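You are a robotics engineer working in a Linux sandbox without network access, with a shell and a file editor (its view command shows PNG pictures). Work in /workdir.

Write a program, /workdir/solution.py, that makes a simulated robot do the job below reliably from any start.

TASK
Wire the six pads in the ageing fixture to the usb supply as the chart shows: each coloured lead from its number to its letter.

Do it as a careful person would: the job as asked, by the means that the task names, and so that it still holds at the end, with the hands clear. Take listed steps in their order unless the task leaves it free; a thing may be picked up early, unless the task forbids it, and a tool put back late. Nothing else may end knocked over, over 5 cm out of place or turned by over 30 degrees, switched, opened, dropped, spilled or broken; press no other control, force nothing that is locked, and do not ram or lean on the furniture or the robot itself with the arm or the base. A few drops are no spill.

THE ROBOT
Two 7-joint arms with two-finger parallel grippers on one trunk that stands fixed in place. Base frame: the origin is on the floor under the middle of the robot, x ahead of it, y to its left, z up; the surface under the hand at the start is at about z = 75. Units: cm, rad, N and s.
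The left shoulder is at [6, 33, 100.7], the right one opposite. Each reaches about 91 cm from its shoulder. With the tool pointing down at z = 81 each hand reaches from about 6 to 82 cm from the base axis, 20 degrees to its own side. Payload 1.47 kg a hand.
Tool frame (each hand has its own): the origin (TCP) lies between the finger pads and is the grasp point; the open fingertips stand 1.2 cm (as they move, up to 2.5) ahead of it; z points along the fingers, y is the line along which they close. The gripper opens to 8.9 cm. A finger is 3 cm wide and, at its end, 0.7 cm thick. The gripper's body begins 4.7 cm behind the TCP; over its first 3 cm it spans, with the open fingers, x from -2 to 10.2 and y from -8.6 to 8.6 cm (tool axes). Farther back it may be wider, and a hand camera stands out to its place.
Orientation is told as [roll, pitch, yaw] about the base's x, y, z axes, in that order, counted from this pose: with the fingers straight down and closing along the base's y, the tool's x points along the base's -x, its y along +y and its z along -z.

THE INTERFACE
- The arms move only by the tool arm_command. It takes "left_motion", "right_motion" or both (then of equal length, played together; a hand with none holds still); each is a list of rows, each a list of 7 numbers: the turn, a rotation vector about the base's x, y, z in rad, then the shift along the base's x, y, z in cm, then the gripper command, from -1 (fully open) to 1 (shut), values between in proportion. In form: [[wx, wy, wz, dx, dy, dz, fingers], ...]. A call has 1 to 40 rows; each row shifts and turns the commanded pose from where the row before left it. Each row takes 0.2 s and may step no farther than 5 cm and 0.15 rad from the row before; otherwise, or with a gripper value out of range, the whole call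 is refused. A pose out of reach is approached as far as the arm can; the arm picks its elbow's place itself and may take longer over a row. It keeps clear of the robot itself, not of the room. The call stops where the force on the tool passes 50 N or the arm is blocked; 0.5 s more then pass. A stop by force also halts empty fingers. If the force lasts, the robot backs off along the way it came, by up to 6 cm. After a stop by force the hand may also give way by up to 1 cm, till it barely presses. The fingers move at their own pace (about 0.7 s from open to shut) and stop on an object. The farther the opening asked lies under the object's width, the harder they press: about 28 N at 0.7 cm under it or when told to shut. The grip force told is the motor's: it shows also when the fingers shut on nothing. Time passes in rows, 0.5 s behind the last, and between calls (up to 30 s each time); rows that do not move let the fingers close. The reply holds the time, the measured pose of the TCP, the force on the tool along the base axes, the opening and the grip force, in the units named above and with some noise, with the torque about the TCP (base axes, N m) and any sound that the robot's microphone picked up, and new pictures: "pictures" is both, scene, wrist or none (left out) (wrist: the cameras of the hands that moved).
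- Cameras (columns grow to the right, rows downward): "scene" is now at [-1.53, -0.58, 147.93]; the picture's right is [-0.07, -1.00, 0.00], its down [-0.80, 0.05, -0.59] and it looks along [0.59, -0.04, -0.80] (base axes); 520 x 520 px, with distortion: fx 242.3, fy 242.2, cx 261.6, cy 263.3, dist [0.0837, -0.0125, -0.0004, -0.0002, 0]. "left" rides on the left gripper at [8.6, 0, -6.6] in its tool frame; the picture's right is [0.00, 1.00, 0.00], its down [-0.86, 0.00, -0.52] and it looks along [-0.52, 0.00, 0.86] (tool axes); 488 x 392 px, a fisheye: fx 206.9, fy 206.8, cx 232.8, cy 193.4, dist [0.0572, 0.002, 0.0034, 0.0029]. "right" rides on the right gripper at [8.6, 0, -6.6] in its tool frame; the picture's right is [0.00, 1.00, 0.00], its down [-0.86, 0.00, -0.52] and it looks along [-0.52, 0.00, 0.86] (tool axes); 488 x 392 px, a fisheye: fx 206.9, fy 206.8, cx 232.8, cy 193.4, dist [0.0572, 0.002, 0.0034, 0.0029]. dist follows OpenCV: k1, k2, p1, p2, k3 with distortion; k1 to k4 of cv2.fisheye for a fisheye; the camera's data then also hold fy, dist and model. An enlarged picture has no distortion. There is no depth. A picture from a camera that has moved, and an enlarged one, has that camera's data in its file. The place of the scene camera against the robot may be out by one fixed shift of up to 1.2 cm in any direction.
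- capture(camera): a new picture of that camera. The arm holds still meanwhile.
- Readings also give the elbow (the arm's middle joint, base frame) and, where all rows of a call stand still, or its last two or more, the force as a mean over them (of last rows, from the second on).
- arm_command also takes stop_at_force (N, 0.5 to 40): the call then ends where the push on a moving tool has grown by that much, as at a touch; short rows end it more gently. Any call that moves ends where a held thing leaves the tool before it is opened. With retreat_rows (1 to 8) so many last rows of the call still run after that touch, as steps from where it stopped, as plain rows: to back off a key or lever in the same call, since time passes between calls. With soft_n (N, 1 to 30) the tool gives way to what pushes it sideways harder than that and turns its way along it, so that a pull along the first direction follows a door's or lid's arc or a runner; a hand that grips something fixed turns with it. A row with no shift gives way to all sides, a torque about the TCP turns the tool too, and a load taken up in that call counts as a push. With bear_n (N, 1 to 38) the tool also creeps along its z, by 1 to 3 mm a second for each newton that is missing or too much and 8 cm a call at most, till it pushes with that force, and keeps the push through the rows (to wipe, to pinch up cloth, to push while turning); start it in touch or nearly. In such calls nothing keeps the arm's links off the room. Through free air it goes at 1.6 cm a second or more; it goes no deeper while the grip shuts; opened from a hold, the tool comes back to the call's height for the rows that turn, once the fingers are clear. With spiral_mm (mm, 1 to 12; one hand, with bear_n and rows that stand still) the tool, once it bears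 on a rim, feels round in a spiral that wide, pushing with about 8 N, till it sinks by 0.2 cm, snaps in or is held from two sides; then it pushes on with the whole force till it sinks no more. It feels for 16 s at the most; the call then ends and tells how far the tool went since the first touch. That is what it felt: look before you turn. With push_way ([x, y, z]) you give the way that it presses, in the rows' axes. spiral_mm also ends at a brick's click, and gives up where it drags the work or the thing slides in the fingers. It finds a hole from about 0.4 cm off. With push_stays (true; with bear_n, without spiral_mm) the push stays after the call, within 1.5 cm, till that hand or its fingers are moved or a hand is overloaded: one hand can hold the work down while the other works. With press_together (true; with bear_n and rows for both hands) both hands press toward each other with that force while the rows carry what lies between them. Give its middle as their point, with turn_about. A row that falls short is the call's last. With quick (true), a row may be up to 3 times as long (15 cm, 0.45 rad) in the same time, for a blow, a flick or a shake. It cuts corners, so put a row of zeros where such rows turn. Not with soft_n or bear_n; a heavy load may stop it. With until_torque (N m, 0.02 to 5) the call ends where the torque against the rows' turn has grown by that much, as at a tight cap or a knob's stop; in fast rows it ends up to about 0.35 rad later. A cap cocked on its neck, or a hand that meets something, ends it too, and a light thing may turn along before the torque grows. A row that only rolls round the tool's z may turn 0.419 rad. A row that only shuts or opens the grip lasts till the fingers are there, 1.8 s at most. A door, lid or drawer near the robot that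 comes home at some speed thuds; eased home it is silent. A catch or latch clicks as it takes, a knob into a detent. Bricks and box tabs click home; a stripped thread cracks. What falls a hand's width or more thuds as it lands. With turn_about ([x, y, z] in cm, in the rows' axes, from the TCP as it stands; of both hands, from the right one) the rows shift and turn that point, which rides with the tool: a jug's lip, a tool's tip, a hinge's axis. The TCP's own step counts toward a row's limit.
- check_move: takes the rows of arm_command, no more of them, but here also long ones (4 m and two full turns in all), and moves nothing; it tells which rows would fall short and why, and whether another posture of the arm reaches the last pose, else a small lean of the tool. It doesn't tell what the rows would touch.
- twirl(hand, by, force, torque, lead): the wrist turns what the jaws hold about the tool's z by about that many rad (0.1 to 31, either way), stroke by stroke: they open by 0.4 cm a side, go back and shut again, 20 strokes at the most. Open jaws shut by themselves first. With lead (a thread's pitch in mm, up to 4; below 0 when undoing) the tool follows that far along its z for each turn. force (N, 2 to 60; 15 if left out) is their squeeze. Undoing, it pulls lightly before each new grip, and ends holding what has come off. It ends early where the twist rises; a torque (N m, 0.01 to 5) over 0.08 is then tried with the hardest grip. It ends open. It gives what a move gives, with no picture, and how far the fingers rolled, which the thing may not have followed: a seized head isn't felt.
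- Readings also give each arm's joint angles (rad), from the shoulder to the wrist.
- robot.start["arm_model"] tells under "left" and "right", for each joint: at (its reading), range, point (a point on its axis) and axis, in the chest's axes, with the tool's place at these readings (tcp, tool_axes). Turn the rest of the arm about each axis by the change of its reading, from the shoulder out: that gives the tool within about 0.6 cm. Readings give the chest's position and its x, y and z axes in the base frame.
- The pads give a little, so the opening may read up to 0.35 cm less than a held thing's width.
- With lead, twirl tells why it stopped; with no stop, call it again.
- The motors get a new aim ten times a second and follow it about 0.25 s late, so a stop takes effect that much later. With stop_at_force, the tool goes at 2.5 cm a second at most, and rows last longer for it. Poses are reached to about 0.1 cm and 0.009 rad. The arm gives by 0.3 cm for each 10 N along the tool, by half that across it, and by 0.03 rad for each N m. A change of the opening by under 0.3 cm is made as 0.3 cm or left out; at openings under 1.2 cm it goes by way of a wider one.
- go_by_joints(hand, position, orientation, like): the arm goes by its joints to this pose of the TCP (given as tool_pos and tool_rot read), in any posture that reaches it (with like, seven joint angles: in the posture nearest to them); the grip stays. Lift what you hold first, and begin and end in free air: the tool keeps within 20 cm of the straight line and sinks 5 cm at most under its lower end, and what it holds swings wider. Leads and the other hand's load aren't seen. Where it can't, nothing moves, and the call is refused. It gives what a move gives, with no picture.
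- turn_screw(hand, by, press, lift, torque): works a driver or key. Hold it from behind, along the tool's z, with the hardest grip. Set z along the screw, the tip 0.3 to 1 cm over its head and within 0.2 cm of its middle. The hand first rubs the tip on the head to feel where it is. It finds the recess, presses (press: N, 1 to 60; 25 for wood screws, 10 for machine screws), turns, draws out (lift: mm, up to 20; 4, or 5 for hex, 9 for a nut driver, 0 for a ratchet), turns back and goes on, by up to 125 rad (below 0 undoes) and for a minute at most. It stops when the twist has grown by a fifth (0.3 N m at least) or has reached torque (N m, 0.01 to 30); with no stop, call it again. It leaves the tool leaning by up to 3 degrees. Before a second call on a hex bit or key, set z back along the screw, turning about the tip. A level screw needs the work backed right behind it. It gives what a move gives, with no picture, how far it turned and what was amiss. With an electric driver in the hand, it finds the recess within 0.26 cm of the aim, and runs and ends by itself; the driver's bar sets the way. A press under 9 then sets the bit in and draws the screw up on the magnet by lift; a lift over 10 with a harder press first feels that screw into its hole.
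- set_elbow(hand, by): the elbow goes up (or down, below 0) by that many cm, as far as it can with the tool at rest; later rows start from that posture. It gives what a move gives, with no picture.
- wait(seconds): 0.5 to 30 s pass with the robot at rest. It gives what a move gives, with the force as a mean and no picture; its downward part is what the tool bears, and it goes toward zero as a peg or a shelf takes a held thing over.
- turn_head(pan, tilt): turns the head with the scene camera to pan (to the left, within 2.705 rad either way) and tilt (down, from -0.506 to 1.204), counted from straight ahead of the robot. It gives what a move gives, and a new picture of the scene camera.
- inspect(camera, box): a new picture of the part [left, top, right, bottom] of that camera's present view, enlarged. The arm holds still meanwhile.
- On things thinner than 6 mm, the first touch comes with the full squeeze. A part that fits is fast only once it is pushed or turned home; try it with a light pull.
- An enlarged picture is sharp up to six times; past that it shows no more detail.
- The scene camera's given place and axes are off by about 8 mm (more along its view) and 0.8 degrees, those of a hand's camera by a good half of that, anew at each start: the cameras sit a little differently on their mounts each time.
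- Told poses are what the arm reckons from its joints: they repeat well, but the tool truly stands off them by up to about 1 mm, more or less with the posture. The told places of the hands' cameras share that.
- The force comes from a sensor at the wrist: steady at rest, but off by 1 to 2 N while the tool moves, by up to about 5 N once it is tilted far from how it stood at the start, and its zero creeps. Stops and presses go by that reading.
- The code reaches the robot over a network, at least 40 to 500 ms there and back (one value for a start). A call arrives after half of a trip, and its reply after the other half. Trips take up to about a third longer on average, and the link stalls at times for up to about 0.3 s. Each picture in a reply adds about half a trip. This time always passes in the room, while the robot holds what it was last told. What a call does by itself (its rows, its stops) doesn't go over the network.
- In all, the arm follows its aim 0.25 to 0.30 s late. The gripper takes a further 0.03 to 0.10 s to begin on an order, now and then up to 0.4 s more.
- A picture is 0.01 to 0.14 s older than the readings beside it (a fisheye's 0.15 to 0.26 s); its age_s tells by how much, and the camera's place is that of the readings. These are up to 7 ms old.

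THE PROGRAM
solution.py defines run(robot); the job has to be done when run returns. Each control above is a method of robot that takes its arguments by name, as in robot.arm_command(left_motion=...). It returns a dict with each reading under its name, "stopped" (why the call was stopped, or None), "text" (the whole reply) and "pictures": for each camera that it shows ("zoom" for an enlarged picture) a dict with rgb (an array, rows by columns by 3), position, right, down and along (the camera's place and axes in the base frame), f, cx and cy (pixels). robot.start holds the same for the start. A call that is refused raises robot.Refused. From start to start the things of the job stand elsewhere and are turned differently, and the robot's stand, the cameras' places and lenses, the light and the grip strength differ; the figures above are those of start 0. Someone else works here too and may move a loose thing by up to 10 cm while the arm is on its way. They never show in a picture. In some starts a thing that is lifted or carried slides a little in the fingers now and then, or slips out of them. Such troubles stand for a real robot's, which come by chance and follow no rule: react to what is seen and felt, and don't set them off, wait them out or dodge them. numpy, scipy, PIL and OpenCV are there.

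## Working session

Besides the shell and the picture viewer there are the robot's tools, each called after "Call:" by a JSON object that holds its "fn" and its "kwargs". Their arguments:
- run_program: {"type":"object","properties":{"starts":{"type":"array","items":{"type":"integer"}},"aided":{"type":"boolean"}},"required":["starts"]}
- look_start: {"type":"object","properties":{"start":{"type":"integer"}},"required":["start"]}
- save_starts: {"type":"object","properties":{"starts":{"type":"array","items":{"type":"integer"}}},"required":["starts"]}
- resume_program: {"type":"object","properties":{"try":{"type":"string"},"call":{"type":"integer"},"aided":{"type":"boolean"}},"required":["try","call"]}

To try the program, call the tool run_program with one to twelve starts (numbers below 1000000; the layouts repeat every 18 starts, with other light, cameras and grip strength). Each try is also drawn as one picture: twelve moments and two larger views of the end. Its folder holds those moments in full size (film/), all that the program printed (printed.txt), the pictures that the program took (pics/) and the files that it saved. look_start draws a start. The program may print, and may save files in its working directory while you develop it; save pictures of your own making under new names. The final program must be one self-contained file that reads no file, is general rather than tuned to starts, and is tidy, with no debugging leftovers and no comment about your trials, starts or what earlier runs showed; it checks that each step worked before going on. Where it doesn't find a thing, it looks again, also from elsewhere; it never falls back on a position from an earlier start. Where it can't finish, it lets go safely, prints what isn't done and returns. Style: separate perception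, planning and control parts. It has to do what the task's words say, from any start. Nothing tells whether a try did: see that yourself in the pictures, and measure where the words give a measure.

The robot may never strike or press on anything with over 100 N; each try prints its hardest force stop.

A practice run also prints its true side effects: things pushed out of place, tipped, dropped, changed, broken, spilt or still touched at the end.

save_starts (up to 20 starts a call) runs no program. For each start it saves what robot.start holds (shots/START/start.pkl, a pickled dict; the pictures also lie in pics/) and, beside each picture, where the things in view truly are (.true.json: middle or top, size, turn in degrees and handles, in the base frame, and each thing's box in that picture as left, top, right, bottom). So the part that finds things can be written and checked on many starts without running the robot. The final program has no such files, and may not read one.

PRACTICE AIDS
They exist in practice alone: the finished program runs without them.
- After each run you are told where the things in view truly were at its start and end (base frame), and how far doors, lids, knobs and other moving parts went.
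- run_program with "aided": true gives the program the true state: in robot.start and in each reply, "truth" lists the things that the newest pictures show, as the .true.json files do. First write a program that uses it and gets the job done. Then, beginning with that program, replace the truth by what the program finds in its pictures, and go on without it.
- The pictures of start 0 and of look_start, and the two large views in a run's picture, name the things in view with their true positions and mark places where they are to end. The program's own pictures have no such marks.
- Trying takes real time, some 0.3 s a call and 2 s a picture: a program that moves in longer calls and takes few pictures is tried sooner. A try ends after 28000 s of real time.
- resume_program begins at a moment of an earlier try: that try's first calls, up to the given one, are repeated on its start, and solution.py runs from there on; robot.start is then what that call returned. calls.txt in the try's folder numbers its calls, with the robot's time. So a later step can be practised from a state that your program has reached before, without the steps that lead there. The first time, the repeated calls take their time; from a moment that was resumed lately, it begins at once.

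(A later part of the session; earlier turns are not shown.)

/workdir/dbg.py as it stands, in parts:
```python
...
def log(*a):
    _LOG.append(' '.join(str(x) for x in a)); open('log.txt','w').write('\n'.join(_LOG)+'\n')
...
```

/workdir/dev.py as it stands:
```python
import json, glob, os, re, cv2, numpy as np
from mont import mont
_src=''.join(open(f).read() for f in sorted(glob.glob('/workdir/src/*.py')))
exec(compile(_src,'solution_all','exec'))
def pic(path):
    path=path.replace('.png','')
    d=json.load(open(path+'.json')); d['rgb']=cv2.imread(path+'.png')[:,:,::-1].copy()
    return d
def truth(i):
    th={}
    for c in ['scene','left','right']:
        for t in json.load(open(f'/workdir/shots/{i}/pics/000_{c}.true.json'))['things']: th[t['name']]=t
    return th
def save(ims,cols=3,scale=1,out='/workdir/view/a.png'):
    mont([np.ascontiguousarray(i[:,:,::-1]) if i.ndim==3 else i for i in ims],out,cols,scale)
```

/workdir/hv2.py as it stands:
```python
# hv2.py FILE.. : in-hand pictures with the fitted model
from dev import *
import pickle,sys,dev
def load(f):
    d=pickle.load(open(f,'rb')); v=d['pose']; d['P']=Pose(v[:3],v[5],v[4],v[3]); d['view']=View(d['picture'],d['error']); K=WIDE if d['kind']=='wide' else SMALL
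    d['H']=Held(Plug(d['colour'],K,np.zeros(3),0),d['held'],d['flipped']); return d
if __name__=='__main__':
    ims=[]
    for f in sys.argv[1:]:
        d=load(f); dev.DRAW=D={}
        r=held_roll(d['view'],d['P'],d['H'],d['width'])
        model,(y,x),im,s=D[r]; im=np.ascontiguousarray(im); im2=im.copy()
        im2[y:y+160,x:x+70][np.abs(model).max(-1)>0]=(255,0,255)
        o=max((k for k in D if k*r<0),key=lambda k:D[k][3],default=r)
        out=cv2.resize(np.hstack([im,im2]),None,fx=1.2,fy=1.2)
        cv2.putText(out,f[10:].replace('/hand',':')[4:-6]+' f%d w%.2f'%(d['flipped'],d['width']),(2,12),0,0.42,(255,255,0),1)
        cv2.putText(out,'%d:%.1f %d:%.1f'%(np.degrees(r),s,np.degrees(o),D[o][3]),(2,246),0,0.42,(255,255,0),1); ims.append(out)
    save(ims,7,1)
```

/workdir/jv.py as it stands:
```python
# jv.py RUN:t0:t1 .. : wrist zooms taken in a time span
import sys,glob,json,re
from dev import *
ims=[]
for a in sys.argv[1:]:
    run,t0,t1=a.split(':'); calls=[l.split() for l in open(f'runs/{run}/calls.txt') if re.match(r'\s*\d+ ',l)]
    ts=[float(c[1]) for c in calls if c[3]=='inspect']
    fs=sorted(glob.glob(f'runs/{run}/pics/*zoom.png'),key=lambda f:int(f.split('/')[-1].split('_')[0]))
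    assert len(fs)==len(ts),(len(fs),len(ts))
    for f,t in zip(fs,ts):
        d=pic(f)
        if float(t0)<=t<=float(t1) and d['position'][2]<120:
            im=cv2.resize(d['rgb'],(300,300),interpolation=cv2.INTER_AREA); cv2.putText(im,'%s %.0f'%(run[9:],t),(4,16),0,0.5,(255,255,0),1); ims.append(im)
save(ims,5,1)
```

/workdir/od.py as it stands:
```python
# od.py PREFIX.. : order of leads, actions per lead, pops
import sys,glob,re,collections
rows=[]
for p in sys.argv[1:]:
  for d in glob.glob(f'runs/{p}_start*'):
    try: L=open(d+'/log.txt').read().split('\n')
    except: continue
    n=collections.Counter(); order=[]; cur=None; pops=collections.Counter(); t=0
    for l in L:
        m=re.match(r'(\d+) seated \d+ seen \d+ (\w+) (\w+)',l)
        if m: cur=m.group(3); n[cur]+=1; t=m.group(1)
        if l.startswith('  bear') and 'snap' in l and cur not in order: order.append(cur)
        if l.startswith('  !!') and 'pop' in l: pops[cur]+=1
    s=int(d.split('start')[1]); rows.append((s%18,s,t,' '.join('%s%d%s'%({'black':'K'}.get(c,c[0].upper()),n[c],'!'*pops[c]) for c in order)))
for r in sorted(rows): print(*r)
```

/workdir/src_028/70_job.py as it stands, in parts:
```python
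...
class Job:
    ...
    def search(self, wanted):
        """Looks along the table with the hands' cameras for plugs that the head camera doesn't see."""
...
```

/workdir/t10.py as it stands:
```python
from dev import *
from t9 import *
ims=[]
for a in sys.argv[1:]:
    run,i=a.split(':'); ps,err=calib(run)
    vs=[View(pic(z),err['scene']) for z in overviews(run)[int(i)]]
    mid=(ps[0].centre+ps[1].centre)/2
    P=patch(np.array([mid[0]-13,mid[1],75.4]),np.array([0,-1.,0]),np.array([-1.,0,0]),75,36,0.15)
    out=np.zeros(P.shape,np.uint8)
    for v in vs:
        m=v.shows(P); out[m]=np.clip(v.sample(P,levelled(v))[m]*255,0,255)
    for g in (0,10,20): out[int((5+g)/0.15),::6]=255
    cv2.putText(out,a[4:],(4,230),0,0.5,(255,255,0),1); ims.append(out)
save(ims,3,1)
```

View /workdir/view/a.png

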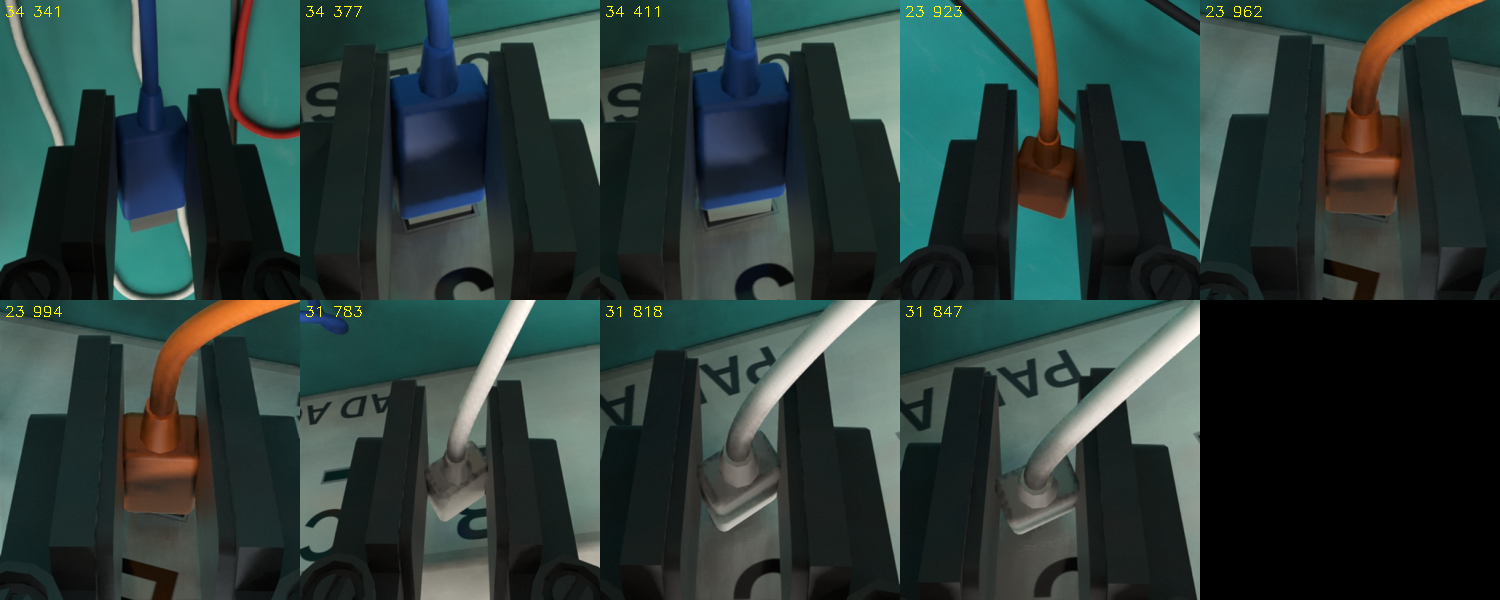

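```bash
cd /workdir
for a in 52:white 53:black 44:black 42:blue 46:orange 46:white 37:white 37:red 37:blue 38:black; do echo "== $a"; python3 sm.py 028_start${a%:*} | grep -E "[sw]${a#*:} " | sed -E 's/ off-?[0-9.]+//; s/ y-?[0-9]+//; s/L\[[^]]*\]/L/; s/ t-?0\.[0-3][0-9] p S[12][0-9]/ OK/; s/\*search \[\]//g' | cut -d' ' -f1,3- | cut -c1-130; done; grep -c 'bear 24' runs/02[48]_start*/log.txt | grep -v ':0'
```

```text
== 52:white
5 2+10 swhite 64,-3 r SWEEP => swept
11 6+5 wwhite 59,-3 l PULL at(61,22) by(-5,15) => g0.28
19 10+2 wwhite 59,11 l PULL at(58,22) by(-1,16) => dn0.32 g0.0
20 10+2 wwhite 59,11 l PULL at(57,26) by(-1,12) => dn0.30 g0.0
21 10+2 wwhite 59,11 l PULL at(58,21) by(-1,16) => dn0.32 g0.0
22 10+2 wwhite 59,11 l PULL at(58,25) by(-2,12) => dn0.31 g0.0
23 10+2 wwhite 59,11 l PULL at(58,23) by(-2,16) => dn0.31 g0.0
24 10+2 wwhite 59,11 l PULL at(58,20) by(-3,16) => dn0.30 g0.0
25 10+2 wwhite 59,11 l PULL at(57,27) by(-1,12) => g0.28
26 10+2 wwhite 59,10 s1.05 l PULL at(57,18) by(-6,6) => g0.28
27 10+2 wwhite 54,17 l L => g1.64 OK 
28 11+1 swhite 65,17 s1.02 l SWEEP => swept
29 11+1 swhite 61,15 l MOVE in-1 esc2.5  => g1.27 laid(50 14 0.25)
30 11+1 swhite 49,13 r  => g1.27 OK 
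== 53:black
13 8+4 wblack 32,15 l  => g1.64 OK 
14 9+3 sblack 45,27 s1.03 l MOVE in2 esc3.0 L => ld0.48 en1.11 dn0.98 g0.8 laid(42 24 1.13)
15 9+3 sblack 41,25 l PASS  => g0.8 PASSED3.64 laid(42 -6 0.31)
16 9+3 sblack 41,-7 l PULL at(37,-4) by(0,6) => g0.32
17 9+3 sblack 42,-1 r PULL at(37,1) by(-4,5) => g0.28
18 9+3 sblack 39,3 s0.93 r PULL at(41,-2) by(-4,-8) => dn0.33 g0.24
19 9+3 sblack 42,0 l PULL at(38,-2) by(-5,3) => dn0.31 g0.24
20 9+3 sblack 37,4 l PASS esc2.5  => g1.52 h1.52 *roll-32 PASSED1.32 OK [0.00 0.20]
== 44:black
12 8+4 wblack 34,14 l  => g1.64 OK 
13 9+3 sblack 39,10 s0.75 r in-2 esc2.5 L => en0.16 g0.65
14 9+3 sblack 38,9 s0.99 r in-2 esc2.5 L => en0.18 dn0.17 g0.0
15 9+3 sblack 37,7 s0.96 r in-2 esc2.5 L => en0.18 slide
16 9+3 sblack 36,7 s0.95 r in-2 esc2.5 L => en0.18 slide
17 9+3 sblack 35,6 s0.98 r in-2 esc2.5 L => en0.16 slide
18 9+3 sblack 34,6 r in-2 esc2.5 L => en0.16 dn0.15 g1.31 t0.04 p*3 S19 
== 42:blue
0 0+12 wblue 51,1 l PULL at(52,-6) by(-5,-7) => g0.28
1 0+12 sblue 54,2 l SWEEP => swept
8 4+8 sblue 50,1 s0.77 r PULL at(48,-13) by(-2,-12) => g0.28 !!['pop'] None OUT orange wide
10 4+8 wblue 46,-14 l L => g1.64 OK 
11 5+7 sblue 50,1 l in-2 L => en0.54 dn0.63 g0.0
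12 5+7 sblue 53,1 l lean-0.17  => g1.36 SNAG[-0.4, 0.1, -0.3]
13 5+7 sblue 54,1 l lean-0.17  => g1.36 *roll-4 OK [0.04 0.15]
== 46:orange
17 10+2 worange 34,0 l L => g1.63 OK 
18 11+1 sorange 45,-5 r in1 esc3.0  => g1.31 SNAG[0.6, 0.8, -0.2] !!['pop'] None laid(52 -17 0.10) OUT black wide
19 10+2 sorange 53,-16 r in1 esc3.0 L => en0.66 dn0.64 g0.0
20 10+2 sorange 53,-17 r  => g1.31 OK 
== 46:white
2 0+12 wwhite 54,13 r MOVE  => g1.63 laid(51 17 0.15)
3 0+12 swhite 58,13 l SWEEP => swept
4 0+12 swhite 55,13 r  => g1.31 OK 
5 1+11 wwhite 48,14 l PULL at(47,20) by(5,3) => dn0.34 g0.0
6 1+11 wwhite 46,14 l PULL at(48,20) by(4,5) => g0.32
7 1+11 wwhite 48,19 l  => g1.63 OK 
== 37:white
2 0+12 swhite 58,-6 r SWEEP => swept
7 2+10 swhite 55,-6 l PULL at(57,7) by(-8,5) => g0.24 SNAG[2.4, -0.6, -0.1] !!['pop, thud'] None OUT red wide
15 4+8 wwhite 46,-4 l  => g1.65 OK 
16 5+7 swhite 57,-7 r lean0.17 esc2.5 L => g1.35 OK [-0.02 0.28]
== 37:red
3 0+12 sred 55,-13 r in-2  => g1.32 OK 
5 1+10 wred 52,-13 l  => g1.65 OK 
8 1+11 wred 44,21 l  => g1.77 h1.68 *roll2 t0.54 p JAM t0.01 p JAM laid(50 -6 0.38)
9 1+11 wred 51,-6 s0.89E l  => g0.93
10 1+11 wred 51,-6 s0.88E r MOVE in1 esc3.0  => g0.87 laid(49 -12 0.18)
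11 1+11 wred 51,-11 s0.88E r PASS L => dn0.14 g0.93 PASSED1.65 t0.45 p S19 
== 37:blue
0 0+12 wblue 55,-20 r MOVE in-1  => g1.65 laid(51 -20 0.16)
1 0+12 sblue 60,-21 r SWEEP => dn0.29 swept
4 1+10 wblue 51,-19 l MOVE  => g1.65 laid(46 -19 0.14)
6 2+9 sblue 56,-20 s1.04 r SWEEP => swept
12 2+10 sblue 54,-20 r in-2 L => g1.29 OK 
13 3+9 wblue 46,-18 l  => g1.65 OK 
== 38:black
15 10+2 wblack 35,8 l  => g1.64 OK 
16 11+1 sblack 38,3 s0.96E r  => g0.82
17 11+1 sblack 61,12 s0.75 l PULL at(50,5) by(-12,-3) => g0.31    
18 11+1 sblack 29,-1 s0.00 l PULL at(39,6) by(15,13) => g0.2
19 11+1 sblack 46,16 l PASS  => g0.82 PASSED1.29 OK 
runs/024_start23/log.txt:2
runs/024_start31/log.txt:2
runs/024_start34/log.txt:2
runs/028_start37/log.txt:2
runs/028_start46/log.txt:2
```

```bash
cd /workdir && python3 t10.py 028_start52:{5,11,19} 024_start26:{17,19} 028_start46:5 028_start38:{16,17,18} 028_start37:7 028_start42:8 028_start44:15; awk '/^[0-9]+ seated/{n++} n==17' runs/028_start38/log.txt | cut -c1-170
```

```text
911 seated 11 seen 1 small black (39.2 3.8) 179deg s0.85E | r direct off-0.8 in0 yaw-181 lean0.00 esc0.0 cost0.3 entry
  close ['small black (38.7 3.8) 179deg s0.96E']
  plan small black (38.7 3.8) 179deg s0.96E | r direct off-0.9 in0 yaw-181 lean0.00 esc0.0 cost0.3 entry
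  down -0.09 926s [39.6, 3.76, 77.61, 0.0, -0.0, -3.16] F [0.9, 0.6, -0.3] w 2.5 0.0 
  grip 927s [39.6, 3.75, 77.6, 0.0, -0.0, -3.16] F [0.9, 0.6, -0.1] w 0.82 28.2 
```

View /workdir/view/a.png

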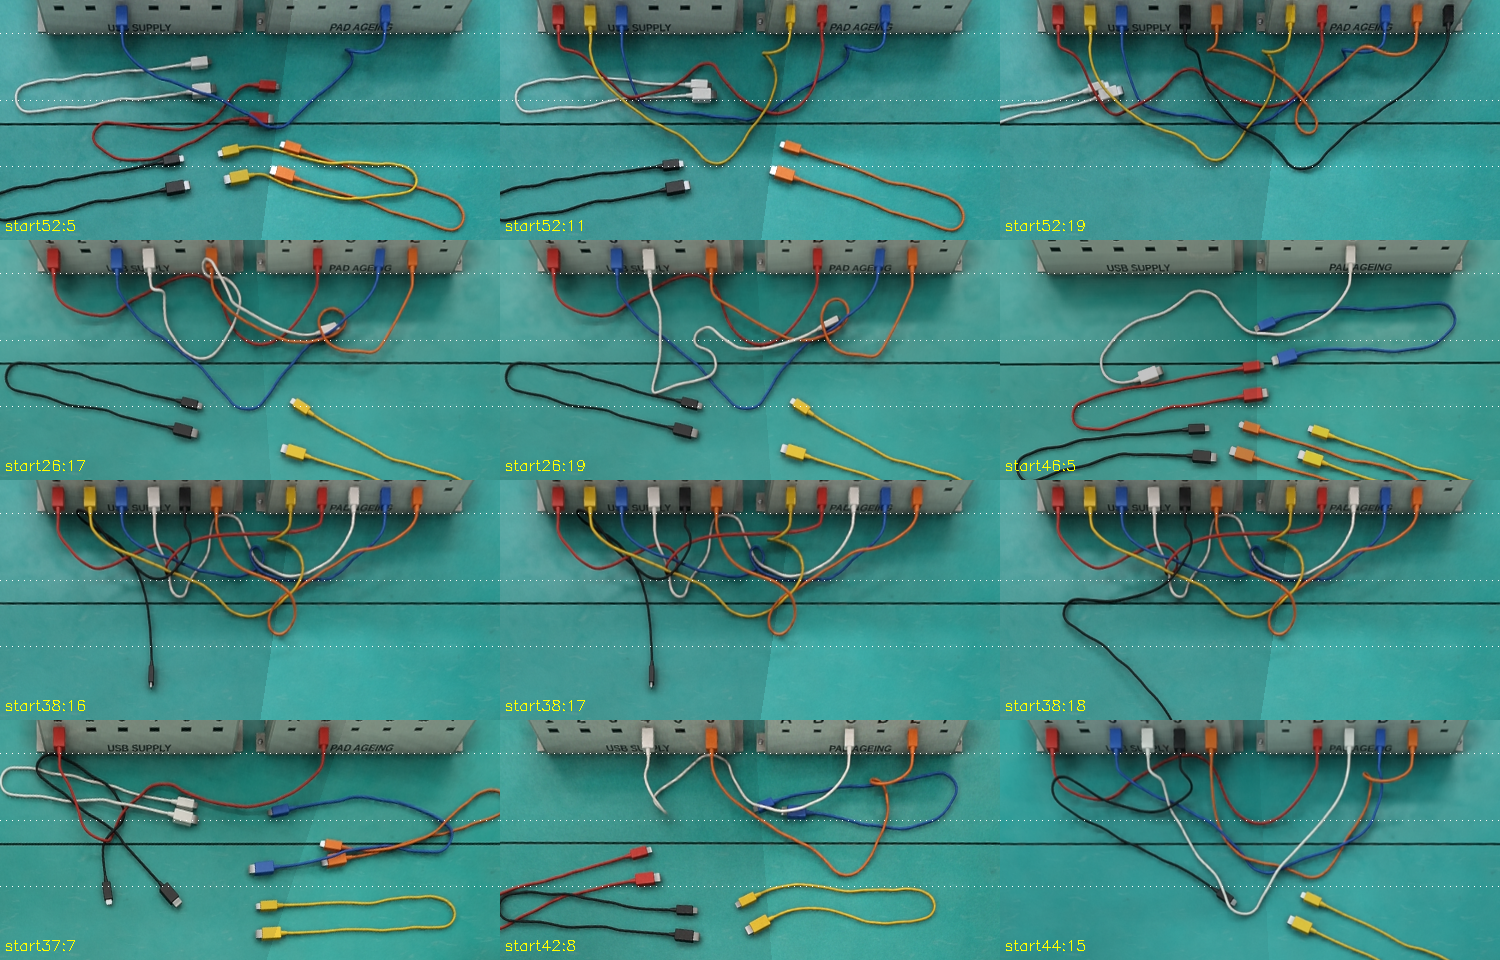

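```bash
cd /workdir && python3 - <<'E'
import glob,re
for d in sorted(glob.glob('runs/02[48]_start*')):
    L=open(d+'/log.txt').read().split('\n'); calls=[l.split() for l in open(d+'/calls.txt') if re.match(r'\s*\d+ ',l)]
    for i,l in enumerate(L):
        if l.startswith('  !!') and 'pop' in l:
            t=float(l.split()[1]); prev=[x for x in L[:i] if re.search(r' \d+s \[',x)][-1]; nxt=[x for x in L[i:] if re.search(r' \d+s \[',x)][0]
            f=lambda x: re.sub(r', -?0\.\d+, -?0\.\d+, -?\d\.\d+\]',']',x)[:78].strip()
            t0=int(re.search(r' (\d+)s \[',prev).group(1)); t1=int(re.search(r' (\d+)s \[',nxt).group(1))
            print(d[5:],t,[float(c[1]) for c in calls if t0-0.5<=float(c[1])<=t1+0.5][:7],'\n   ',f(prev),'|',f(nxt))
E
```

```text
024_start19 423.4 [414.8, 415.8, 416.6, 417.9, 419.3, 423.4, 423.5] 
    carried 415s [50.64, 11.19, 78.7] F [0.6, -0.2, -0.5] w 0.23 28.0 stopped in | landed 0.10 439s [48.97, 10.79, 78.7] F [0.2, 0.4, 0.2] w 0.0 20.0
024_start26 921.8 [913.6, 921.8] 
    carried 914s [42.02, -6.43, 84.07] F [0.1, 0.9, -0.7] w 1.63 27.8 | carried 922s [51.59, 9.08, 83.97] F [-0.3, 0.9, -0.8] w 1.63 28.3
024_start31 744.0 [735.8, 740.5, 744.0] 
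    carried 736s [62.13, -15.15, 78.48] F [0.0, 0.2, -0.4] w 0.24 28.1 | carried 744s [58.08, -3.92, 78.74] F [0.0, -0.3, -0.4] w 0.24 27.4
024_start35 738.5 [730.8, 731.8, 732.5, 733.7, 735.1, 738.5, 738.5] 
    entry failed 731s [44.93, 20.28, 78.89] F [0.3, 0.0, 0.3] w 0.0 23.0 stopped | down -0.05 751s [34.95, -11.49, 77.65] F [0.4, 0.1, 0.2] w 2.48 0.0
028_start37 405.7 [395.7, 396.9, 397.9, 399.2, 400.9, 405.7, 405.9] 
    carried 396s [50.28, 11.04, 78.8] F [2.4, -0.6, -0.1] w 0.24 27.9 stopped in | down 0.03 423s [44.62, 21.0, 77.73] F [0.1, 0.1, 0.2] w 2.76 0.1
028_start42 512.4 [504.7, 509.9, 512.4] 
    carried 505s [47.74, -13.34, 78.1] F [-0.2, -0.4, 0.1] w 0.28 28.1 | carried 512s [45.81, -25.21, 78.8] F [0.1, -0.2, 0.2] w 0.2 27.8
028_start46 1037.1 [1035.9, 1037.1] 
    carried 1036s [54.15, -18.65, 83.96] F [0.6, 0.8, -0.2] w 1.31 26.8 stopped | carried 1037s [54.13, -18.67, 84.07] F [0.7, 0.5, -0.3] w 1.31 26.7
028_start50 1181.2 [1179.7, 1181.2, 1189.9, 1191.3] 
    carried 1180s [46.01, -26.42, 78.14] F [-0.2, -0.4, -0.3] w 0.41 23.8 | carried 1191s [41.65, -15.19, 78.73] F [-0.1, -0.6, -0.3] w 0.41 23.8
028_start50 1602.3 [1536.4, 1537.8, 1540.6, 1541.4, 1542.7, 1543.8, 1544.8] 
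    carried 1536s [59.55, -29.83, 84.07] F [-0.8, -1.2, -0.2] w 1.27 24.6 | down -0.05 1628s [58.51, 10.54, 77.4] F [-0.5, -0.3, -0.6] w 0.0 18.4 stoppe
028_start50 1728.9 [1718.8, 1719.9, 1720.7, 1722.0, 1723.4, 1728.9, 1729.0] 
    carried 1719s [35.15, -12.34, 77.75] F [0.5, -0.1, 1.2] w 0.28 23.8 | landed 0.05 1741s [55.17, 15.07, 78.65] F [0.2, 0.0, 1.3] w 0.0 19.1
```

```bash
cd /workdir && wc -l src/*.py && cat build.sh && ls
```

```text
  156 src/10_camera.py
  213 src/20_bench.py
   38 src/25_calib.py
  315 src/30_plugs.py
   60 src/35_held.py
  516 src/40_plan.py
  160 src/50_control.py
   87 src/60_survey.py
  432 src/70_job.py
 1977 total
#!/bin/bash
# usage: build.sh [extra file appended]
cd /workdir; cat src/*.py $1 > solution.py; python3 -m py_compile solution.py
__pycache__
build.sh
cam.py
cl.py
dbg.py
dev.py
ed.py
endv.py
exp1.py
exp2.py
exp3.py
exp30.py
exp31.py
exp32.py
exp33.py
exp4.py
exp5.py
exp6.py
exp7.py
expbase.py
gs.pkl
gs.py
gs2.py
hf.py
hv.py
hv2.py
jv.py
lay.py
lib0.py
mont.py
od.py
ortho.py
ov.py
pics
probes.py
runs
shots
sm.py
solution.py
src
src_019
src_023
src_024
src_028
src_old
start0
survey
t1.py
t10.py
t11.py
t12.py
t13.py
t14.py
t2.py
t3.py
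t4.py
t5.py
t6.py
t7.py
t8.py
t9.py
view
```

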